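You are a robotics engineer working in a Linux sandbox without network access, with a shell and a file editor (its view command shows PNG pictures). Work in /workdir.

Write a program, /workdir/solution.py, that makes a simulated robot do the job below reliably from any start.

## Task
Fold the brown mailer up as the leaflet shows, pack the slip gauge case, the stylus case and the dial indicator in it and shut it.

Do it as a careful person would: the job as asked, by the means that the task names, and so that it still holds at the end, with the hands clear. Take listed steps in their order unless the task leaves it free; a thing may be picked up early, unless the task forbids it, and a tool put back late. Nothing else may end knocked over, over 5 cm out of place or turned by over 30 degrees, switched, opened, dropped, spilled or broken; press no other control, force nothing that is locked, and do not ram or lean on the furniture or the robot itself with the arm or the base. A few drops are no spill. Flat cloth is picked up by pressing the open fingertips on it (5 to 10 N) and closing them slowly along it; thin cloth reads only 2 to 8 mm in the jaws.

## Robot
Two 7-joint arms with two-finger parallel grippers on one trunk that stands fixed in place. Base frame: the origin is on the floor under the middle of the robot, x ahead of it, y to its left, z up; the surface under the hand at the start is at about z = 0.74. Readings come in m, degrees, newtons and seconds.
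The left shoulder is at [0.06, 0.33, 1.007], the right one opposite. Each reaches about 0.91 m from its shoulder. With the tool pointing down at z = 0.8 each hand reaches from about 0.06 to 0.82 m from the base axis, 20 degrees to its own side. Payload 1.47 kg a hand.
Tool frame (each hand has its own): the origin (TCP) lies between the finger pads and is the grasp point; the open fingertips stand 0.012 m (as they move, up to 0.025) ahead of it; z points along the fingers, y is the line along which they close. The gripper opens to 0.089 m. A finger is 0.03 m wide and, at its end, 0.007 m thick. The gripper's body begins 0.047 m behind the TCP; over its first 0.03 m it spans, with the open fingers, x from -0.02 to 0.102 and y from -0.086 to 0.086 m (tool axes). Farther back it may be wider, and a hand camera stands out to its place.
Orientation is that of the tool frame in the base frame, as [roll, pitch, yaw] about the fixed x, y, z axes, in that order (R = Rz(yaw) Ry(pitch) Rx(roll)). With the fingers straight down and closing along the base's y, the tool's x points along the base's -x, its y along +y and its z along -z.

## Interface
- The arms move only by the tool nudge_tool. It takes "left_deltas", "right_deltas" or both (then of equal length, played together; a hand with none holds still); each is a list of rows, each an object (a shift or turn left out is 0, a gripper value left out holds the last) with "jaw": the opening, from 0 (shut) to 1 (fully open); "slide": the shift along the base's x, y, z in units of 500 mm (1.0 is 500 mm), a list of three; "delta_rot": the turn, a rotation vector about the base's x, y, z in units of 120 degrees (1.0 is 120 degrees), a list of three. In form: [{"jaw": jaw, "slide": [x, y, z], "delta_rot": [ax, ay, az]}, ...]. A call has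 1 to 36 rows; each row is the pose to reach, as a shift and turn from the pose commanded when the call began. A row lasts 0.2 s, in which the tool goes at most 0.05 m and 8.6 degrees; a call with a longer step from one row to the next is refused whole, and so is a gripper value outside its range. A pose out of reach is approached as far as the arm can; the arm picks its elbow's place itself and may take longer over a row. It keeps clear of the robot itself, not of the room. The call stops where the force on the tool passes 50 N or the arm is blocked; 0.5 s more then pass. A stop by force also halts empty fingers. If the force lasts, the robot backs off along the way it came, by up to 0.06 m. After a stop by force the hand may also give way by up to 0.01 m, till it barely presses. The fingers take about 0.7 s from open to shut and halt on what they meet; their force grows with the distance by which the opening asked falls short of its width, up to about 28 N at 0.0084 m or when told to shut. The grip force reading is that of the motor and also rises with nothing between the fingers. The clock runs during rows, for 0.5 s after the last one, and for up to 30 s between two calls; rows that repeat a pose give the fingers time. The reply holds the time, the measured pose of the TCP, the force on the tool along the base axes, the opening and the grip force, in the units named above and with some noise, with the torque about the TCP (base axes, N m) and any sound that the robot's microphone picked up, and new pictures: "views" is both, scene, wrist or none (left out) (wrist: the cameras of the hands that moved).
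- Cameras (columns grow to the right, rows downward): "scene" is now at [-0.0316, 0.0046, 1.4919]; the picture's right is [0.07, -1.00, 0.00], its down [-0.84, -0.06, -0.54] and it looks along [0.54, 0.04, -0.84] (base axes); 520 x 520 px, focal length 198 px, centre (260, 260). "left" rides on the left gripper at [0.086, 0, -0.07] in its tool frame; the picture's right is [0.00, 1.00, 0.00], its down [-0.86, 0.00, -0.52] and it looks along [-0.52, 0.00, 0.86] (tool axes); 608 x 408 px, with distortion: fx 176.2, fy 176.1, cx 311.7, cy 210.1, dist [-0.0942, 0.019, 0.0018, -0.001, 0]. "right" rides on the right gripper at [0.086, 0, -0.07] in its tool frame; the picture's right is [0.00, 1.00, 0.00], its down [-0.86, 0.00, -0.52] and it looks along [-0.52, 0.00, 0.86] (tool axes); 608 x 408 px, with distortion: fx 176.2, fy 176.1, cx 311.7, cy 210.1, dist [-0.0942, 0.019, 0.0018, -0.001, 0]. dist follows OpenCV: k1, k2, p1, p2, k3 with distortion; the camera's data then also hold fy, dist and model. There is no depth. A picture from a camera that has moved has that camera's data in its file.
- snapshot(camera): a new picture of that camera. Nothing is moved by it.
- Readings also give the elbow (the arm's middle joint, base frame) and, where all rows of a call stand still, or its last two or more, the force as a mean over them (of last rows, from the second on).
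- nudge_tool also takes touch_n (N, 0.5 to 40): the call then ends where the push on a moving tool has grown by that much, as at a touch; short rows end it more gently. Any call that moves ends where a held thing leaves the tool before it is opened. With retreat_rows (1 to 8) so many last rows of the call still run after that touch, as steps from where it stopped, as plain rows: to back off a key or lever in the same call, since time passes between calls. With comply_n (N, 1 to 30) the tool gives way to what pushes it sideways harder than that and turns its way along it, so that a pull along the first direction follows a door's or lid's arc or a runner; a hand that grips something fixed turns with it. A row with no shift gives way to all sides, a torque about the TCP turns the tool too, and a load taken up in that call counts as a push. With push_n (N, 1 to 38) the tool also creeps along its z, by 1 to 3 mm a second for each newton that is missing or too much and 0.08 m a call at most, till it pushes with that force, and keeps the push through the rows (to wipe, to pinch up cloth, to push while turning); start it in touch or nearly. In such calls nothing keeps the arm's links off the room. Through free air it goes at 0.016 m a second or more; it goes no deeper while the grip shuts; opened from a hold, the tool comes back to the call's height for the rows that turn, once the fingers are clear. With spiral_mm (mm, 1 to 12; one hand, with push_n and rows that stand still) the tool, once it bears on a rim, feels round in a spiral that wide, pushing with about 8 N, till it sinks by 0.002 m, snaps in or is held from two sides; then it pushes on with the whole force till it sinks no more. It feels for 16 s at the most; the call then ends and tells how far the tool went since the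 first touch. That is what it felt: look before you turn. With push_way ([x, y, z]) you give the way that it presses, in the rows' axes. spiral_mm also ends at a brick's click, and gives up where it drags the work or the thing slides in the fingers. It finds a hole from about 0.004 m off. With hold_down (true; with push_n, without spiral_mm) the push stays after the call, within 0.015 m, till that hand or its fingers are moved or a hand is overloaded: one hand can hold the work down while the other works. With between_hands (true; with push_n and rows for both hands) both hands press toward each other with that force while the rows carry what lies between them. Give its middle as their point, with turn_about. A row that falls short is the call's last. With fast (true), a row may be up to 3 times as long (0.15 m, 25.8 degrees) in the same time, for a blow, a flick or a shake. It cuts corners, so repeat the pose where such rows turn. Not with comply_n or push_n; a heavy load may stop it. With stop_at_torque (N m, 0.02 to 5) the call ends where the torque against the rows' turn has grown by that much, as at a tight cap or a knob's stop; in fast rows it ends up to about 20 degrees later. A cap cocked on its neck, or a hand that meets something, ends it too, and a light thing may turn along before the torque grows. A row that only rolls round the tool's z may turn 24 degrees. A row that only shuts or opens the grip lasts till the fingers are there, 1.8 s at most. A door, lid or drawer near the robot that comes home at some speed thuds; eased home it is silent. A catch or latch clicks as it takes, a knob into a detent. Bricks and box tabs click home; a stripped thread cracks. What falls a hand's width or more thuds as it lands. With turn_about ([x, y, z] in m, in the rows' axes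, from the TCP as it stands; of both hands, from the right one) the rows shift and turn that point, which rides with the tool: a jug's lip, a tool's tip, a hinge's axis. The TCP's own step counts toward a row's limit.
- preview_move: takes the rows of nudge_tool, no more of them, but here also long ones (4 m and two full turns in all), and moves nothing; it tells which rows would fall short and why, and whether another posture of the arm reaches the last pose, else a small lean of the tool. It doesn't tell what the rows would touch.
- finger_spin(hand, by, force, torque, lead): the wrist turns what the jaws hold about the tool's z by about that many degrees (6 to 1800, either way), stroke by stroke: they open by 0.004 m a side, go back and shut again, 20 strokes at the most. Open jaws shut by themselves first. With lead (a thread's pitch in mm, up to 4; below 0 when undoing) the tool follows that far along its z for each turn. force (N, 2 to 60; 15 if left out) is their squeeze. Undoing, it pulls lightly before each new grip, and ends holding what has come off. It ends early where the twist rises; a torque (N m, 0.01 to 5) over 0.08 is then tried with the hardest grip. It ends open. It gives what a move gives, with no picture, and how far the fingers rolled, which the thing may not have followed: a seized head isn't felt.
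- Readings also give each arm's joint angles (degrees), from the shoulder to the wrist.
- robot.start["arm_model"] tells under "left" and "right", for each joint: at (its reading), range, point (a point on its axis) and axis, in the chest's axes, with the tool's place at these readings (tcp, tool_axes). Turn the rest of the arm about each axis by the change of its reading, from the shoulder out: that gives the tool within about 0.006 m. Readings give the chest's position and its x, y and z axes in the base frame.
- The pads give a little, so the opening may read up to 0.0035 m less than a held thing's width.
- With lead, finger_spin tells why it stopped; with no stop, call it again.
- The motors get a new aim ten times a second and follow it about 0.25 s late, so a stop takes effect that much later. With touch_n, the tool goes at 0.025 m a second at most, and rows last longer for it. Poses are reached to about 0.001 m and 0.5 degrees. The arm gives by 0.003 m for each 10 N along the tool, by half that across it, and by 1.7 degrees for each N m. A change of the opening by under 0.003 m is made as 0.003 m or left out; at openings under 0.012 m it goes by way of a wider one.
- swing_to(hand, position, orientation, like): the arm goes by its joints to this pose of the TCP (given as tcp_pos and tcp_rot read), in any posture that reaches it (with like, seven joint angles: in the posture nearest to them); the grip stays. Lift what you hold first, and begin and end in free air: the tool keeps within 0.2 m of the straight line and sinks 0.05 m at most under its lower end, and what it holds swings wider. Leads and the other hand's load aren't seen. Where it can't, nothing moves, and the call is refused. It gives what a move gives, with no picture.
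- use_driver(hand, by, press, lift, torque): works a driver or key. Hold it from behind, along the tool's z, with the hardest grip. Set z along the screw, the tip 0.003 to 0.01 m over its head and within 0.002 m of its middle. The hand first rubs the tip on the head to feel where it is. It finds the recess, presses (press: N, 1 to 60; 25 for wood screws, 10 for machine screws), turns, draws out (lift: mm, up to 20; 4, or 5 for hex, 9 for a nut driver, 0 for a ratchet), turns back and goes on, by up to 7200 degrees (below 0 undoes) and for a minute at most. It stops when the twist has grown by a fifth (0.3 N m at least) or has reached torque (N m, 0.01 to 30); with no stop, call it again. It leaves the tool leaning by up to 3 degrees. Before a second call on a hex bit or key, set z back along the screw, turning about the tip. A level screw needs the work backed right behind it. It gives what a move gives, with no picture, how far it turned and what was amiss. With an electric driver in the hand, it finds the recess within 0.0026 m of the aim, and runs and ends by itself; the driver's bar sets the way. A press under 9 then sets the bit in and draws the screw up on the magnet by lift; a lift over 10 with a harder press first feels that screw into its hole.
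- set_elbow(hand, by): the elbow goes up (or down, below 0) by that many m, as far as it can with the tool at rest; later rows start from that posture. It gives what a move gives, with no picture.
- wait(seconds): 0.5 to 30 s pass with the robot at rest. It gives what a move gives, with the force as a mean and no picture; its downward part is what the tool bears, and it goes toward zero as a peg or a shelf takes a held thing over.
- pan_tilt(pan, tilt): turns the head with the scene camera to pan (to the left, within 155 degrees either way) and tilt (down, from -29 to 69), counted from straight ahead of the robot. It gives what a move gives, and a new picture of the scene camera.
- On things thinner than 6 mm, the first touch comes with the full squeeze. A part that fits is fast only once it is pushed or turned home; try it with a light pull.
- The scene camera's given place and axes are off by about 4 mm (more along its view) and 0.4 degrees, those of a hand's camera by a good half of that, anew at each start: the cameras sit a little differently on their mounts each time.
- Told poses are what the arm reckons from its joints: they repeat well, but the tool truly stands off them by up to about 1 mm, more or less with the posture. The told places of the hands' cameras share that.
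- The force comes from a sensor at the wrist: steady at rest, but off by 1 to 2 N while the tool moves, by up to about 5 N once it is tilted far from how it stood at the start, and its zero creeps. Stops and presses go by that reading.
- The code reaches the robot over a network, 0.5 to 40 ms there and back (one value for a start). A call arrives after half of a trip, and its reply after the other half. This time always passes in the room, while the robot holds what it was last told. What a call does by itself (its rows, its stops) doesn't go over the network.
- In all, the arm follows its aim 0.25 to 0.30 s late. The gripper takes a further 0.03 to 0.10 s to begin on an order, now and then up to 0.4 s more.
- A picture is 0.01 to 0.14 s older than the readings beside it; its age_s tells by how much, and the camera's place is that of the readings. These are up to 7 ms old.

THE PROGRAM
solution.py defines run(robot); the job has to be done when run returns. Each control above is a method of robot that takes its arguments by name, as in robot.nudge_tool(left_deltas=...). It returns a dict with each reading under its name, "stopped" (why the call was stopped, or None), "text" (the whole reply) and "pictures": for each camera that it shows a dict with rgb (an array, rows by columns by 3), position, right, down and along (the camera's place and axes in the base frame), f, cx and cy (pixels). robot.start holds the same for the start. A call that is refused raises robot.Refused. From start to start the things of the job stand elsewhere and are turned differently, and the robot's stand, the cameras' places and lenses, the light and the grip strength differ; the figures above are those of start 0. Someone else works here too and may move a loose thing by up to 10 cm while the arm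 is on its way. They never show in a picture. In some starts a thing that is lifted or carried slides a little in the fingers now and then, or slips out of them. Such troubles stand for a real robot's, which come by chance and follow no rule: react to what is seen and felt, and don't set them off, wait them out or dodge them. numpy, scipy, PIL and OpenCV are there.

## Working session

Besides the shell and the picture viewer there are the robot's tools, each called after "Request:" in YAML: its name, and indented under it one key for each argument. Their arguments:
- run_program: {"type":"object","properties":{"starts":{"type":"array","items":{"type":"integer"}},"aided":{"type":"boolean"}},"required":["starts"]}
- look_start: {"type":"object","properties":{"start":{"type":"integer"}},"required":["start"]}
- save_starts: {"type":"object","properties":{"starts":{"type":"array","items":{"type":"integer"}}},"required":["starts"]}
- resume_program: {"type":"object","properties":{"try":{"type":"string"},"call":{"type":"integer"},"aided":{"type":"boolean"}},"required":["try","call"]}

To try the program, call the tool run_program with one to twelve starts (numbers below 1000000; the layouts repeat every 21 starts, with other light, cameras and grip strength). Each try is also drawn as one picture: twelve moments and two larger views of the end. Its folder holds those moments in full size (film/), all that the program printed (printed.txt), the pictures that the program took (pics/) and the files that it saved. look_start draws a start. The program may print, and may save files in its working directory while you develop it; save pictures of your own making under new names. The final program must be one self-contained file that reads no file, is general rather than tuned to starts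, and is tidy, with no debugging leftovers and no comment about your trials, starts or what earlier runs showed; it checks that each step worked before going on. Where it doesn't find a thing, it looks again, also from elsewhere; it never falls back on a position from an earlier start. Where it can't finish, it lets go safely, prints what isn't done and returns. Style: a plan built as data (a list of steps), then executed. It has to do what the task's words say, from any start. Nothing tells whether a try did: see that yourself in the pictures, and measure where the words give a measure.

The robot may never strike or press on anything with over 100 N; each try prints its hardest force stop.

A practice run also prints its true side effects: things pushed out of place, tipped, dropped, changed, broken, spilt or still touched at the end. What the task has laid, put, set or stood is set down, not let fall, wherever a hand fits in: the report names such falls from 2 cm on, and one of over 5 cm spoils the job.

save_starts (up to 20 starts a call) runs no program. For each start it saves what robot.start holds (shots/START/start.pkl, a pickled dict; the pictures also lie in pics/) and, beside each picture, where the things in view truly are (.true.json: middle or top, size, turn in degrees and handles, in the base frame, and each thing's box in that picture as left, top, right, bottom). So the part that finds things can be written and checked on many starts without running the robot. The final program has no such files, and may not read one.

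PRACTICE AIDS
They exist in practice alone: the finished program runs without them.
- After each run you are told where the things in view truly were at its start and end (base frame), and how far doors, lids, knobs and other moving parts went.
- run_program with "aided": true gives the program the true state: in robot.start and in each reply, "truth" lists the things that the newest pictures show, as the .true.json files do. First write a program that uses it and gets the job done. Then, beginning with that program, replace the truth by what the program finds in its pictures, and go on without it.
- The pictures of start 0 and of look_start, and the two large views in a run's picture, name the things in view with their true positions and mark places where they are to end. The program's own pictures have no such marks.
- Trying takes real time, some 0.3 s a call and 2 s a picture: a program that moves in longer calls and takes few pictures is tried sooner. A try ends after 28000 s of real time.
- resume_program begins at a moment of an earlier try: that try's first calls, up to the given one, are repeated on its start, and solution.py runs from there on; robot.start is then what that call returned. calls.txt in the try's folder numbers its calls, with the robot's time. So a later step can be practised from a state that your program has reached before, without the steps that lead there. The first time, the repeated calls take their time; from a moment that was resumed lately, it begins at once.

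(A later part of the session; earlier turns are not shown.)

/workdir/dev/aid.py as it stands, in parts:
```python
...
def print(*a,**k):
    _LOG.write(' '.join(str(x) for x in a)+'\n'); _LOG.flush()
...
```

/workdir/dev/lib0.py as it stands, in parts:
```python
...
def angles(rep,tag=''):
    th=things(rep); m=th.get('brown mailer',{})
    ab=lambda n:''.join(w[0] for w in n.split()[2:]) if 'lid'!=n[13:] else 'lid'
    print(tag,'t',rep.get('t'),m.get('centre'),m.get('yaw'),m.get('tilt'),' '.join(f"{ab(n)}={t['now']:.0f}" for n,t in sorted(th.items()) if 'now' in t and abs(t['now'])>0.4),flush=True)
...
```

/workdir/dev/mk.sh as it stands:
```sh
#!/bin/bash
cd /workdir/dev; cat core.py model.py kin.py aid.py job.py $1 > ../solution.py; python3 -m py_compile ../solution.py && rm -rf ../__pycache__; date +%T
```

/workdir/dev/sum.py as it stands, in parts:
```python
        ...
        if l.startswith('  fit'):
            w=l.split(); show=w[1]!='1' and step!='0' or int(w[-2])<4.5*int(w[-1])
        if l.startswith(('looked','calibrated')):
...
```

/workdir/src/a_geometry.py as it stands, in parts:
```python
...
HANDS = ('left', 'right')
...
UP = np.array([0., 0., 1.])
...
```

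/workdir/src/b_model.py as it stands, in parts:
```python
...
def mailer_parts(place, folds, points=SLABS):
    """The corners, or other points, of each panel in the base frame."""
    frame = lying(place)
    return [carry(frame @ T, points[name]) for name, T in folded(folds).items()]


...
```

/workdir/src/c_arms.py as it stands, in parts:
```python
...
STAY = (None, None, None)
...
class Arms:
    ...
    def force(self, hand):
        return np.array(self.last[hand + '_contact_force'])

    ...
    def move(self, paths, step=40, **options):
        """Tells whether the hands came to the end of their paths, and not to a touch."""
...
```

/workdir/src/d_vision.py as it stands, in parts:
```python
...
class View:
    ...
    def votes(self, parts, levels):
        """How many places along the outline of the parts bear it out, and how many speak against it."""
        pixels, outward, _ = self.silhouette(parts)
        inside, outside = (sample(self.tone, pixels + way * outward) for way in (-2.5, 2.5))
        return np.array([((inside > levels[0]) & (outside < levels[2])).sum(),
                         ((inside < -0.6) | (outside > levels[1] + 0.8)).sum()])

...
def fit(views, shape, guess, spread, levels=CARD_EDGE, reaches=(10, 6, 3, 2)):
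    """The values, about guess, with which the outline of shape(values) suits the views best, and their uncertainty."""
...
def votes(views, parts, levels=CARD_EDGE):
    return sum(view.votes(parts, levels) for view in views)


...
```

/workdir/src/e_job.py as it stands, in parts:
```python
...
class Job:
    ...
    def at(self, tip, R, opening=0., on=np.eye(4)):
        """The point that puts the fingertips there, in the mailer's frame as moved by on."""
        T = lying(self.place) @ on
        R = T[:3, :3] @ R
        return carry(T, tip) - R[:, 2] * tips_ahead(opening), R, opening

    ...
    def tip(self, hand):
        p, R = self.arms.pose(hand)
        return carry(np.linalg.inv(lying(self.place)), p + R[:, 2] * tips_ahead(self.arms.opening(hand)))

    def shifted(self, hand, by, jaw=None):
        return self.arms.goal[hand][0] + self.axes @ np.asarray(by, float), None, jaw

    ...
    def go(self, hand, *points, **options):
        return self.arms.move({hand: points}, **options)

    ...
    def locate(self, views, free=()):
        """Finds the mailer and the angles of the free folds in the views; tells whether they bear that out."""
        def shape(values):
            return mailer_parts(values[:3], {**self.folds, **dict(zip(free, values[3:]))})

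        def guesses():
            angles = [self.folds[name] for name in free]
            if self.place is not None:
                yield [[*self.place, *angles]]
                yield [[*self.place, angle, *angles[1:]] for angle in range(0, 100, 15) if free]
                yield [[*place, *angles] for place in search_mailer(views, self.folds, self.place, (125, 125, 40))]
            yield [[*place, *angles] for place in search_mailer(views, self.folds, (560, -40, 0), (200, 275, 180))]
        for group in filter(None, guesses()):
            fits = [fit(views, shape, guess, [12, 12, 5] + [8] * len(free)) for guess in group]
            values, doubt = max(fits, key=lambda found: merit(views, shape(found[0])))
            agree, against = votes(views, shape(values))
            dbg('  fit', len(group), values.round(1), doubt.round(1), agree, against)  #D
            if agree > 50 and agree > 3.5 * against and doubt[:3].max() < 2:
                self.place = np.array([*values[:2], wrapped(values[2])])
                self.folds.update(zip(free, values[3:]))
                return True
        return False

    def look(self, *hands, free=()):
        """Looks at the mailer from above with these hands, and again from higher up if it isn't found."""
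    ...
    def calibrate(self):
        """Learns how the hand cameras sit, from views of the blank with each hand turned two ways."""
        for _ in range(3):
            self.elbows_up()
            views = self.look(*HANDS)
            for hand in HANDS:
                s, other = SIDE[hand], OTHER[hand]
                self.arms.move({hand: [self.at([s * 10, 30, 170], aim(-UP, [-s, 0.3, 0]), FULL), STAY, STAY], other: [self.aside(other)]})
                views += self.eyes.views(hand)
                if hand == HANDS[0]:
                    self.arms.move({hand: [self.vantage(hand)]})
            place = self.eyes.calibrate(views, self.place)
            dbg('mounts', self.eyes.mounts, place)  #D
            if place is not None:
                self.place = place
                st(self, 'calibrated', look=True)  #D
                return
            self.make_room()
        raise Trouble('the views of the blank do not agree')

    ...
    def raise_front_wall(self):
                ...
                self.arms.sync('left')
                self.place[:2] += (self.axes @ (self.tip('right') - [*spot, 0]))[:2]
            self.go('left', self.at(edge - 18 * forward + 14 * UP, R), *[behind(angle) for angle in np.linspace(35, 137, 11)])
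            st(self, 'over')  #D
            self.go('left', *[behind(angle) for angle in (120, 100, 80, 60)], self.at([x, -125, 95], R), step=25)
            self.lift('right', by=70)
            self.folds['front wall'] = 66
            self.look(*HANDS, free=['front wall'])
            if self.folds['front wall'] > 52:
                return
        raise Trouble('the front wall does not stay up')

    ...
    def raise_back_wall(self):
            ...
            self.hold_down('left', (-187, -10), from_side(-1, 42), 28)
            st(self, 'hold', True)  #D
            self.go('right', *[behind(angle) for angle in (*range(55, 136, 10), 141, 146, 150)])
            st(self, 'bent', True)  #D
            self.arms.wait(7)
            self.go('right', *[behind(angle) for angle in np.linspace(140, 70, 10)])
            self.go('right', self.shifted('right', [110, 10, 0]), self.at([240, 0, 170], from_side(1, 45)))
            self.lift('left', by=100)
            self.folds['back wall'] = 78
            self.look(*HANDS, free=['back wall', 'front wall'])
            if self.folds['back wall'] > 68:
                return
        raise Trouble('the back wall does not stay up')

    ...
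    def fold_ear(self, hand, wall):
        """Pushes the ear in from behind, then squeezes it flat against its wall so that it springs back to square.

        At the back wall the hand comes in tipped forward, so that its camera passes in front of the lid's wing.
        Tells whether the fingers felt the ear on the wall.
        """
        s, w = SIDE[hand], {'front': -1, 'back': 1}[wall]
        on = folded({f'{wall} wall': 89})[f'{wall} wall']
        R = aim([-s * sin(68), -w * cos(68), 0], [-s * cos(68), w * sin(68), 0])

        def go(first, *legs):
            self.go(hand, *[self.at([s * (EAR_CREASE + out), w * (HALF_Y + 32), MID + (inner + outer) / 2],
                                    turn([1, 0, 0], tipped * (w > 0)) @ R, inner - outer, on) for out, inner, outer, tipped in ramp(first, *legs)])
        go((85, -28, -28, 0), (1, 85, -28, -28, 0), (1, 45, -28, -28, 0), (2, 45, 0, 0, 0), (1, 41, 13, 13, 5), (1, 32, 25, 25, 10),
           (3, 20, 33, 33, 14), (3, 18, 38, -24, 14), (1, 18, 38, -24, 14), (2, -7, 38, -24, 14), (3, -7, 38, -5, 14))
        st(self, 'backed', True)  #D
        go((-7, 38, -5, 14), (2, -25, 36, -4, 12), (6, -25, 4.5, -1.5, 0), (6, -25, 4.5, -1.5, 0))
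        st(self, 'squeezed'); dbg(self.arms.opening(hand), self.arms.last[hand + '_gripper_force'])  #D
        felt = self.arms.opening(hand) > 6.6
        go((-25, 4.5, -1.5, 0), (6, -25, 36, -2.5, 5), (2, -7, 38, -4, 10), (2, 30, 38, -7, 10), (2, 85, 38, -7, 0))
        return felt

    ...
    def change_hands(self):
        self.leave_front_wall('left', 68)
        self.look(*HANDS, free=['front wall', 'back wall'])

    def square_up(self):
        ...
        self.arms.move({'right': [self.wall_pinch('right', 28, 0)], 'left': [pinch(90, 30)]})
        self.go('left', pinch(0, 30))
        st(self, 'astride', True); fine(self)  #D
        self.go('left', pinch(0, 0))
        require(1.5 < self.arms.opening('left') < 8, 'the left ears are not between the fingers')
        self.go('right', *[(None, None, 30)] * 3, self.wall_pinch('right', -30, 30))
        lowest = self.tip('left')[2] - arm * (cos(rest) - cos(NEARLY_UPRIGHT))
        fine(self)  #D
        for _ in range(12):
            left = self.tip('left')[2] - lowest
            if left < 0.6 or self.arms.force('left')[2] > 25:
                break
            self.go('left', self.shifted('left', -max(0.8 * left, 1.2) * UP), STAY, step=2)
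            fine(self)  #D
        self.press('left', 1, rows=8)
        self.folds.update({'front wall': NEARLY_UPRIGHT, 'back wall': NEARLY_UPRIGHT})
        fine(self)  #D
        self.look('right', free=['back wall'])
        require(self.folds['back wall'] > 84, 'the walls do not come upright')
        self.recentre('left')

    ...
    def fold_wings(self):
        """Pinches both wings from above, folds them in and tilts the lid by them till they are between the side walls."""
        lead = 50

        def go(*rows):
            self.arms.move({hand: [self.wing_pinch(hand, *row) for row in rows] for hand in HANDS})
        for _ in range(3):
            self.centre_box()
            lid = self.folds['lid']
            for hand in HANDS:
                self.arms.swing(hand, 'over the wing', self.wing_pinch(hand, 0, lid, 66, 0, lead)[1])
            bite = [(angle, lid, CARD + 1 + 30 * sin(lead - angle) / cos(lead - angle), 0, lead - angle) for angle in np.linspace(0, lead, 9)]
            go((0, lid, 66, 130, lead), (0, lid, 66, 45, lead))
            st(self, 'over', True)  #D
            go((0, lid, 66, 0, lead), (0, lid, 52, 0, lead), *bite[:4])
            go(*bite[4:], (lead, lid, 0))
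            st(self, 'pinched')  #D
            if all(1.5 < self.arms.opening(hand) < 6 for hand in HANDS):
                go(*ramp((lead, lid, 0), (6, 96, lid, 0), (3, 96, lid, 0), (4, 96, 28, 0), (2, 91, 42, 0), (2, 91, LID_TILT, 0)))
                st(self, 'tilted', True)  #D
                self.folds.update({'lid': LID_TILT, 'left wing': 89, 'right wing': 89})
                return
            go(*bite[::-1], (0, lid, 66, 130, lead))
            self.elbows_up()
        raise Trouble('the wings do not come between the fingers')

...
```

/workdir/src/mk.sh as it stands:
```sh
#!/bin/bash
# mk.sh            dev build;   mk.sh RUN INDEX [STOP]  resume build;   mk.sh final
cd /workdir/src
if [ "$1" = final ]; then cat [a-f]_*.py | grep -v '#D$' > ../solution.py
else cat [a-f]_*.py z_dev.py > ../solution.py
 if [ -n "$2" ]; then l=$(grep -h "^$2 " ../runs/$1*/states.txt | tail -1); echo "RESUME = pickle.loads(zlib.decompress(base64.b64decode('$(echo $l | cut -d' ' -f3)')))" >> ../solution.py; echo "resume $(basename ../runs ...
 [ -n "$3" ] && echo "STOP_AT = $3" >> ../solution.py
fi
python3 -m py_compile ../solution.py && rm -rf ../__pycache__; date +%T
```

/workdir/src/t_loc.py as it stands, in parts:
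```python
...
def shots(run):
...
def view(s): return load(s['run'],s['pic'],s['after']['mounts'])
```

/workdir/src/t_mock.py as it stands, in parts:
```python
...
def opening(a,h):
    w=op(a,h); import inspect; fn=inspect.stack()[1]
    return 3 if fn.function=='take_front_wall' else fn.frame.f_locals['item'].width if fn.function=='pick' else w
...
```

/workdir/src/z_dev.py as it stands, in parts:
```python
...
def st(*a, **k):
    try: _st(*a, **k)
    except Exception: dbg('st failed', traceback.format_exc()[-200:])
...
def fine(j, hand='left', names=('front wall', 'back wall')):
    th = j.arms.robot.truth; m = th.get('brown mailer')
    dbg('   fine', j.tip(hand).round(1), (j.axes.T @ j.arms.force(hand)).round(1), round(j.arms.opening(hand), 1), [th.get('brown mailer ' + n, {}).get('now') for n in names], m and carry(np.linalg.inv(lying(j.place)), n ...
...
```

```bash
cd /workdir; python3 dev/sum.py 045; python3 dev/sum.py 045_start4 8 20 | grep -E '^(8|20) '; python3 dev/sum.py 045_start18 8 20 | grep -E '^(8|20) '
```

```text
## 045_start13
0 site [475. -60. -90.] 324 0
2 mounts {'scene': array([0., 0., 0., 0., 0., 0.]), 'left': array([ 3.58, -0.31, -0.98, -0.05,  0.18,  0.32]), 'right': array([-1.17,  1.98, -2.19, -0.06, -0.04, -0.05])} [467.89 -55.21 -93.87
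4 hold t147 L(-30,-8,5)F(-4,-6,20)w0 R(100,204,18)F(0,0,-2)w0 B(-3,4,1;3) bw=12 lid=6 rlw=14 
4 eased t150 L(-29,-8,5)F(-4,-6,22)w0 R(101,181,75)F(0,0,-0)w0 B(-3,5,1;3) bw=40 rlw=3 
5 <run_path>.Trouble: the right back ear does not fold
5 failed t220 L(-35,-63,39)F(-0,-0,0)w3 R(181,46,34)F(-0,0,0)w45 B(3,2,2;0)t1 bw=78 rbe=99 
5 END real 391
moves ppps walls  errs 0.3,-2.8 0.9,-0.8 3.5,-0.7 2.2,-0.9
## 045_start18
0 site [495. -10. -90.] 416 0
1   fit 1 [587.5  35.1 191.9] [3.3 1.9 1.8] 31 365
1   fit 5 [607.4  25.3 180.3] [0.7 0.5 0.2] 448 7
1   fit 1 [ 553.5   17.3 -136.2] [2.3 2.1 1.2] 19 396
1   fit 5 [ 587.1   17.9 -154.7] [0.9 0.5 0.2] 391 17
2 mounts {'scene': array([0., 0., 0., 0., 0., 0.]), 'left': array([-0.5 ,  0.  , -0.73,  0.08,  0.1 , -0.17]), 'right': array([-0.13, -0.65,  0.86, -0.02, -0.04,  0.09])} [496.26 -10.32 -91.57
4 brought t194 L(-36,-76,35)F(-0,0,0)w3 R(223,58,151)F(-0,0,0)w0 B(-2,1,2;0)   QLIM
4 beside t196 L(-35,-75,35)F(-0,0,0)w3 R(170,205,18)F(-2,0,0)w0 B(-2,1,2;0)   QLIM
4   fit 1 [491.4  -4.3 -89.7  83.6  78.9] [0.6 0.5 0.1 0.4 1.6] 337 340
4   fit 7 [491.5  -4.3 -89.7  83.7  78.9] [0.7 0.5 0.1 0.4 1.6] 336 332
4   fit 5 [491.4  -4.3 -89.7  83.5  79. ] [0.6 0.5 0.1 0.4 1.6] 338 342
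4   fit 5 [491.4  -4.2 -89.7  83.4  79. ] [0.6 0.5 0.1 0.5 1.6] 334 347
7 pinched t305 L(-231,-60,140)F(-0,0,0)w0 R(35,-76,35)F(-0,1,0)w3 B(-0,-1,2;-0) rbe=98  QLIM
17   packed slip gauge case (array([61.,  3., 12.]), 90, 0)
18   packed stylus case (array([23.,  2., 11.]), 90, 0)
19 STOP stopped in row 14 (left hand): the held thing left the tool; the commanded pose is now the measured one
19 STOP stopped in row 5 (left hand): the held thing left the tool; the commanded pose is now the measured one
19   packed dial indicator (array([-34.,  11.,  11.]), -90, 0)
23 entered t600 L(-24,-22,84)F(-2,-1,4)w44 R(94,11,72)F(-0,-1,14)w0 B(-0,6,1;-2) liw=90 lwt=90 lid=67 tf=117  QLIM
23 end t611 P(495.4,-12.9,-89.0) front wall~88 back wall~90 lid~91  bw=91 fw=89 liw=90 lwt=90 
23 END real 1038
moves pppsssssss walls [90.1, 90.8] errs 0.6,-1.5 -0.3,-0.3 -1.2,-0.1 -1.7,-0.5 -0.5,-0.0 -1.8,1.1 2.5,-1.4 0.6,-2.1 0.0,-1.5 -1.5,-0.0 -1.7,-0.3 -2.0,-0.1 -1.3,-0.5
## 045_start4
0 site [495. -10. -90.] 308 0
1   fit 1 [499.5  52.3   7.3] [2.1 1.2 0.9] 83 243
1   fit 5 [500.5  58.7  13.1] [0.6 0.4 0.2] 405 7
1   fit 1 [491.2  23.5 -19.9] [2.7 1.9 0.9] 38 355
1   fit 5 [491.5  29.1  -6.6] [0.5 0.4 0.2] 451 7
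1   fit 1 [488.8  -0.8 -45.3] [1.6 1.5 0.7] 47 398
1   fit 5 [490.    3.8 -32.1] [0.7 0.5 0.2] 453 10
2 mounts {'scene': array([0., 0., 0., 0., 0., 0.]), 'left': array([ 3.13,  1.53, -0.93, -0.17,  0.12,  0.11]), 'right': array([-0.63,  1.52, -0.87, -0.16, -0.18,  0.12])} [495.9  -11.27 -89.22
3   fit 1 [502.7 -10.7 -90.2  80.2] [0.5 0.7 0.1 1.6] 402 174
3   fit 7 [502.1 -10.3 -90.2   9.4] [0.3 0.5 0.1 1.2] 609 24
17   packed slip gauge case (array([61.,  4., 12.]), -90, 0)
18   packed stylus case (array([22.,  3., 11.]), -90, 0)
19   packed dial indicator (array([-35.,   8.,  11.]), -91, 0)
20 pinched t515 L(-107,34,145)F(-2,0,1)w3 R(107,33,144)F(2,-0,0)w3 B(-2,2,1;4) llw=46 rlw=54 
20 tilted t519 L(-86,-17,93)F(2,-0,6)w3 R(86,-20,89)F(-3,0,1)w3 B(4,5,6;3)t2 llw=88 lid=53 rlw=94 
23 entered t559 L(-24,-21,85)F(-0,-2,2)w45 R(94,12,70)F(2,-3,16)w0 B(-2,6,1;-1) lid=67 tf=117  QLIM
23 end t570 P(498.8,-7.7,-90.7) front wall~88 back wall~87 lid~90  bw=91 fw=89 
23 END real 983
moves pppssssss walls [88.6, 86.8] errs -0.1,0.6 -0.3,-0.9 -0.3,-0.1 -0.7,-0.7 -0.9,-1.2 -0.5,-0.7 -2.0,-1.7 1.0,-1.0 1.8,-1.8 0.8,-0.4 -1.4,-1.2 0.4,-0.6
8   fit 1 [496.7 -11.  -90.1  75.5] [0.7 0.9 0.3 0.7] 249 0
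8 looked t334 P(496.7,-11.0,-90.1) front wall~76 back wall~75 B(-2.0,-1.7,2.0;0) bw=75 fw=76 lid=3 
8 astride t336 L(-95,4,28)F(1,-0,-1)w30q[31,16,-1,134,-32,16,-121] R(36,-71,37)F(0,-1,0)w3q[27,9,17,146,63,2,-111] B(0,0,2;0)  
8    fine [-94.9   3.6  28. ] [ 0.7 -0.3 -0.9] 29.6 [74.4, 73.9] [0.  0.3 2. ]
8    fine [-94.7   3.1  26.7] [ 0.5 -0.3 -1.3] 3.2 [74.4, 73.9] [0.  0.3 2. ]
8    fine [-92.4   4.1  23.6] [ 0.  -4.8 11.4] 3.2 [77.5, 76.0] [0.  1.3 1. ]
8    fine [-93.8   4.4  11.9] [-0.1 -2.2  7. ] 3.2 [88.6, 86.8] [0.  1.3 1. ]
8    fine [-94.7   3.6  11.9] [ 0.8 -0.3  2.4] 3.2 [88.6, 86.8] [-1.   0.3  1. ]
8   fit 1 [498.   -9.  -90.4  87.4] [0.4 0.7 0.2 0.6] 301 7
8 looked t348 P(498.0,-9.0,-90.4) front wall~88 back wall~87 B(1.0,-1.0,1.0;0) bw=87 fw=89 lid=3 
20   fit 1 [496.6  -8.6 -90.7   5.6] [0.3 0.4 0.2 0.5] 575 3
20 looked t494 P(496.6,-8.6,-90.7) front wall~88 back wall~87 lid~6 B(0.4,-0.6,1.0;1) 
20 SWING left over the wing [ -76.   57.  129.  120.  -46.   98. -161.] [ -74.9   58.3  128.4  119.6  -47.    99.4 -160.2] 498.8 None
20 SWING right over the wing [ -76.   57.  129.  120.  -46.   98. -160.] [ -74.9   58.6  128.5  119.6  -47.1   99.5 -159.1] 503.0 None
20 over t505 L(-118,52,192)F(0,0,-1)w66q[-42,53,92,104,-58,82,-160] R(116,52,191)F(-1,-1,0)w66q[-45,53,94,106,-58,81,-159] B(0,-1,1;1) lid=3 
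20 STOP stopped in row 7 (right hand): the held thing left the tool; the commanded pose is now the measured one
20 pinched t515 L(-107,34,145)F(-2,0,1)w3 R(107,33,144)F(2,-0,0)w3 B(-2,2,1;4) llw=46 rlw=54 
20 tilted t519 L(-86,-17,93)F(2,-0,6)w3q[-39,23,83,148,-117,55,-44] R(86,-20,89)F(-3,0,1)w3q[-45,24,86,150,-118,56,-44] B(4,5,6;3)t2 llw=88 lid=53 rlw=94 
8   fit 1 [493.9 -10.8 -90.   74.4] [0.6 1.  0.3 0.8] 231 40
8 looked t334 P(493.9,-10.8,-90.0) front wall~76 back wall~74 B(-1.8,1.1,2.0;-0) bw=75 fw=76 rbe=98 
8 astride t337 L(-95,3,28)F(-0,0,0)w30q[-0,18,30,133,-51,22,-107] R(35,-73,37)F(-0,0,0)w3q[36,9,10,145,73,2,-120] B(-2,-1,2;-0) rbe=98 
8    fine [-95.1   2.6  28.4] [-0.3  0.3  0.4] 29.6 [73.4, 73.9] [-1.8 -0.9  2. ]
8    fine [-95.1   2.6  28.7] [-0.6 -0.2  3.7] 3.1 [73.5, 73.9] [-1.8 -0.9  1. ]
8    fine [-89.6   2.5  26.2] [ 1.1 -7.6 21.3] 3.6 [75.4, 76.1] [-1.8 -0.9  1. ]
8    fine [-94.4   3.2  10.1] [-1.9 -3.  11.2] 3.1 [90.0, 90.7] [0.2 1.1 1. ]
8    fine [-95.1   3.1  10. ] [-0.6  0.2  0.6] 2.9 [90.1, 90.8] [-0.8  0.1  2. ]
8   fit 1 [496.4  -8.5 -89.9  90.4] [0.4 0.8 0.2 0.6] 264 12
8 looked t350 P(496.4,-8.5,-89.9) front wall~88 back wall~90 B(2.5,-1.4,2.0;-0) bw=91 fw=90 
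20   fit 1 [494.5 -12.3 -90.2   0.7] [0.3 0.4 0.2 0.6] 563 21
20 looked t542 P(494.5,-12.3,-90.2) front wall~88 back wall~90 lid~1 B(-1.3,-0.5,1.0;0) fw=90 liw=89 lwt=90 
20 SWING left over the wing [ -73.   57.  126.  116.  -44.  102. -161.] [ -72.1   57.8  125.9  115.7  -44.4  102.4 -160.5] 545.5 None
20 SWING right over the wing [ -73.   57.  126.  116.  -44.  102. -161.] [ -71.6   58.   125.7  115.4  -44.4  102.7 -160. ] 549.9 None
20 over t552 L(-117,63,192)F(-0,0,0)w66q[-36,56,90,95,-55,88,-162] R(117,63,191)F(-0,-1,-0)w66q[-41,56,92,98,-56,87,-163] B(-1,-1,1;0) liw=89 lwt=90 
20 pinched t556 L(-106,40,146)F(-1,-0,0)w3 R(107,41,146)F(2,1,-0)w3 B(1,2,1;0) liw=89 llw=49 lwt=90 rlw=50 
20 tilted t561 L(-86,-19,89)F(-1,0,1)w3q[-38,25,83,148,-116,56,-45] R(87,-19,89)F(-0,-0,-0)w3q[-47,26,88,151,-118,56,-45] B(1,4,2;-1)t1 liw=90 llw=91 lwt=90 lid=53 rlw=91 
```

```bash
cd /workdir/src; python3 - <<'E'
s=open('e_job.py').read()
def rep(a,b,n=1):
    global s
    assert s.count(a)==n,(a,s.count(a))
    s=s.replace(a,b)
rep("(6, -25, 4.5, -1.5, 0), (6, -25, 4.5, -1.5, 0))","(6, -25, 3.5, -1.5, 0), (6, -25, 3.5, -1.5, 0))")
rep("go((-25, 4.5, -1.5, 0),","go((-25, 3.5, -1.5, 0),")
rep("felt = self.arms.opening(hand) > 6.6","felt = self.arms.opening(hand) > 5.6")
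rep("""        for _ in range(3):
            self.arms.move({'right': [self.at([60, 50, 110], hold)""","""        for _ in range(5):
            self.arms.move({'right': [self.at([60, 50, 110], hold)""")
rep("""            if self.folds['front wall'] > 52:
                return""","""            if self.folds['front wall'] > 52:
                self.folds['front wall'] = min(self.folds['front wall'], 68)
                return""")
rep("""        for _ in range(12):
            left = self.tip('left')[2] - lowest
            if left < 0.6 or self.arms.force('left')[2] > 25:
                break
            self.go('left', self.shifted('left', -max(0.8 * left, 1.2) * UP), STAY, step=2)
            fine(self)  #D
""","""        for push in (self.tip('left')[2] - lowest + 3, *[1.2] * 8):
            self.go('left', self.shifted('left', -push * UP), STAY, step=1.5)
            fine(self)  #D
            if self.tip('left')[2] < lowest + 0.6 or self.arms.force('left')[2] > 32:
                break
""")
rep("""            self.folds['back wall'] = 78
            self.look(*HANDS, free=['back wall', 'front wall'])""","""            self.folds.update({'back wall': 78, 'lid': 5})
            self.look(*HANDS, free=['back wall', 'lid'])""")
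rep("self.look(*HANDS, free=['front wall', 'back wall'])","self.look(*HANDS, free=['back wall', 'lid'])")
open('e_job.py','w').write(s)
E
cat > /tmp/t1.py <<'E'
exec(open('/workdir/src/t_loc.py').read())
for run in ('045_start18','045_start4','045_start13'):
    S=[s for s in shots(run) if s['step'] in (3,4,6) and s['cam']!='scene']
    for a,b in zip(S[::2],S[1::2]):
        views=[view(a),view(b)]; th=a['folds']; 
        if a['step']==3: folds={'front wall':66}; free=['front wall']
        else: folds={'front wall':67,'back wall':78,'lid':5,**({'right front ear':93,'right back ear':93} if a['step']==6 else {})}; free=['back wall','lid']
        shape=lambda v: mailer_parts(v[:3],{**folds,**dict(zip(free,v[3:]))})
        v,d=fit(views,shape,[*(a['place']+[3,-3,1]),*[folds[f] for f in free]],[12,12,5]+[8]*len(free))
        print(run,a['step'],(v[:3]-a['place']),v[3:],[th.get(f) for f in free],th.get('front wall'),d,votes(views,shape(v)))
E
timeout 300 python3 /tmp/t1.py
```

```text
045_start18 3 [ 0.  -1.3 -0.4] [67.] [67.2] 67.2 [0.6 0.6 0.1 0.6] [470  15]
045_start18 4 [-0.4 -2.4  0.4] [79.5  7.4] [None, 6.9] None [0.6 0.5 0.1 1.2 2.1] [373  44]
045_start18 4 [-0.3 -1.9  0.5] [79.7  6.7] [None, 6.9] None [0.9 0.7 0.2 1.3 1.7] [332  30]
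045_start18 6 [-0.3 -0.6  0.3] [73.1  4.9] [None, None] None [0.3 0.6 0.1 1.2 2.4] [482  13]
045_start4 3 [ 0.7 -0.7 -0.2] [80.2] [8.2] 8.2 [0.5 0.7 0.1 1.6] [401 179]
045_start4 3 [ 0.7 -0.7 -0.5] [67.5] [67.5] 67.5 [0.6 0.7 0.1 0.6] [559  17]
045_start4 4 [ 0.6 -0.7  0.1] [79.8  6.9] [None, None] None [0.3 0.6 0.1 1.  2.1] [575  14]
045_start4 6 [ 0.9 -0.2 -0.1] [74.3  4.4] [None, None] None [0.3 0.6 0.1 1.2 2.4] [572  20]
045_start13 3 [1.  3.2 0.5] [67.7] [67.5] 67.5 [0.7 0.8 0.1 0.6] [499  14]
045_start13 4 [ 0.1  2.2 -0.3] [80.1  6.3] [None, 7.6] None [0.3 0.6 0.1 1.1 2.1] [548  25]
```

```bash
cd /workdir; grep -h '^== 2[01]' runs/045_start4/log.txt; c=$(grep -h '^== 20' runs/045_start4/log.txt | sed 's/.*call \([0-9]*\).*/\1/'); sed -n "$((c+1)),$((c+14))p" runs/045_start4/calls.txt | cut -c1-260; grep -n "left the tool" runs/04[1-5]*/log.txt | cut -c1-120
```

```text
== 20 fold the wings in call 276 t493 real 845
== 21 take hold of the tuck flap call 288 t519 real 882
277 494.1 s nudge_tool
278 494.1 s snapshot
279 494.2 s snapshot
280 495.5 s nudge_tool
281 498.8 s swing_to
282 500.0 s nudge_tool
283 503.0 s swing_to
284 505.2 s nudge_tool
285 507.7 s nudge_tool
286 508.4 s nudge_tool
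287 515.3 s nudge_tool
288 519.3 s nudge_tool
289 520.9 s nudge_tool
290 522.8 s nudge_tool
runs/041_start10/log.txt:91:STOP stopped in row 14 (left hand): the held thing left the tool; the commanded pose is now 
runs/041_start10/log.txt:92:STOP stopped in row 1 (left hand): the held thing left the tool; the commanded pose is now t
runs/041_start10/log.txt:116:STOP stopped in row 3 (right hand): the held thing left the tool; the commanded pose is now
runs/045_start18/log.txt:179:STOP stopped in row 14 (left hand): the held thing left the tool; the commanded pose is now
runs/045_start18/log.txt:185:STOP stopped in row 5 (left hand): the held thing left the tool; the commanded pose is now 
runs/045_start4/log.txt:109:STOP stopped in row 14 (left hand): the held thing left the tool; the commanded pose is now 
runs/045_start4/log.txt:187:STOP stopped in row 7 (right hand): the held thing left the tool; the commanded pose is now 
```

```bash
cd /workdir/src; python3 - <<'E'
s=open('e_job.py').read()
def rep(a,b,n=1):
    global s
    assert s.count(a)==n,(a,s.count(a))
    s=s.replace(a,b)
rep("""                yield [[*self.place, *angles]]
                yield [[*self.place, angle, *angles[1:]] for angle in range(0, 100, 15) if free]
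""","""                yield [[*self.place, *angles]] + [[*self.place, angle, *angles[1:]] for angle in range(5, 90, 20) if free]
""")
rep("for group in filter(None, guesses()):","for group in guesses():")
rep("""            go(*bite[4:], (lead, lid, 0))
            st(self, 'pinched')  #D
""","""            st(self, 'bitten', True)  #D
            go(*bite[4:], (lead, lid, 0))
            st(self, 'pinched', True); self.eyes.views('scene', *HANDS)  #D
""")
open('e_job.py','w').write(s)
E
sed -i "s/show=w\[1\]!='1' and step!='0' or/show=w[1]=='5' and step not in '01' or step not in '01' and/" ../dev/sum.py; ./mk.sh
```

```text
13:06:30
```

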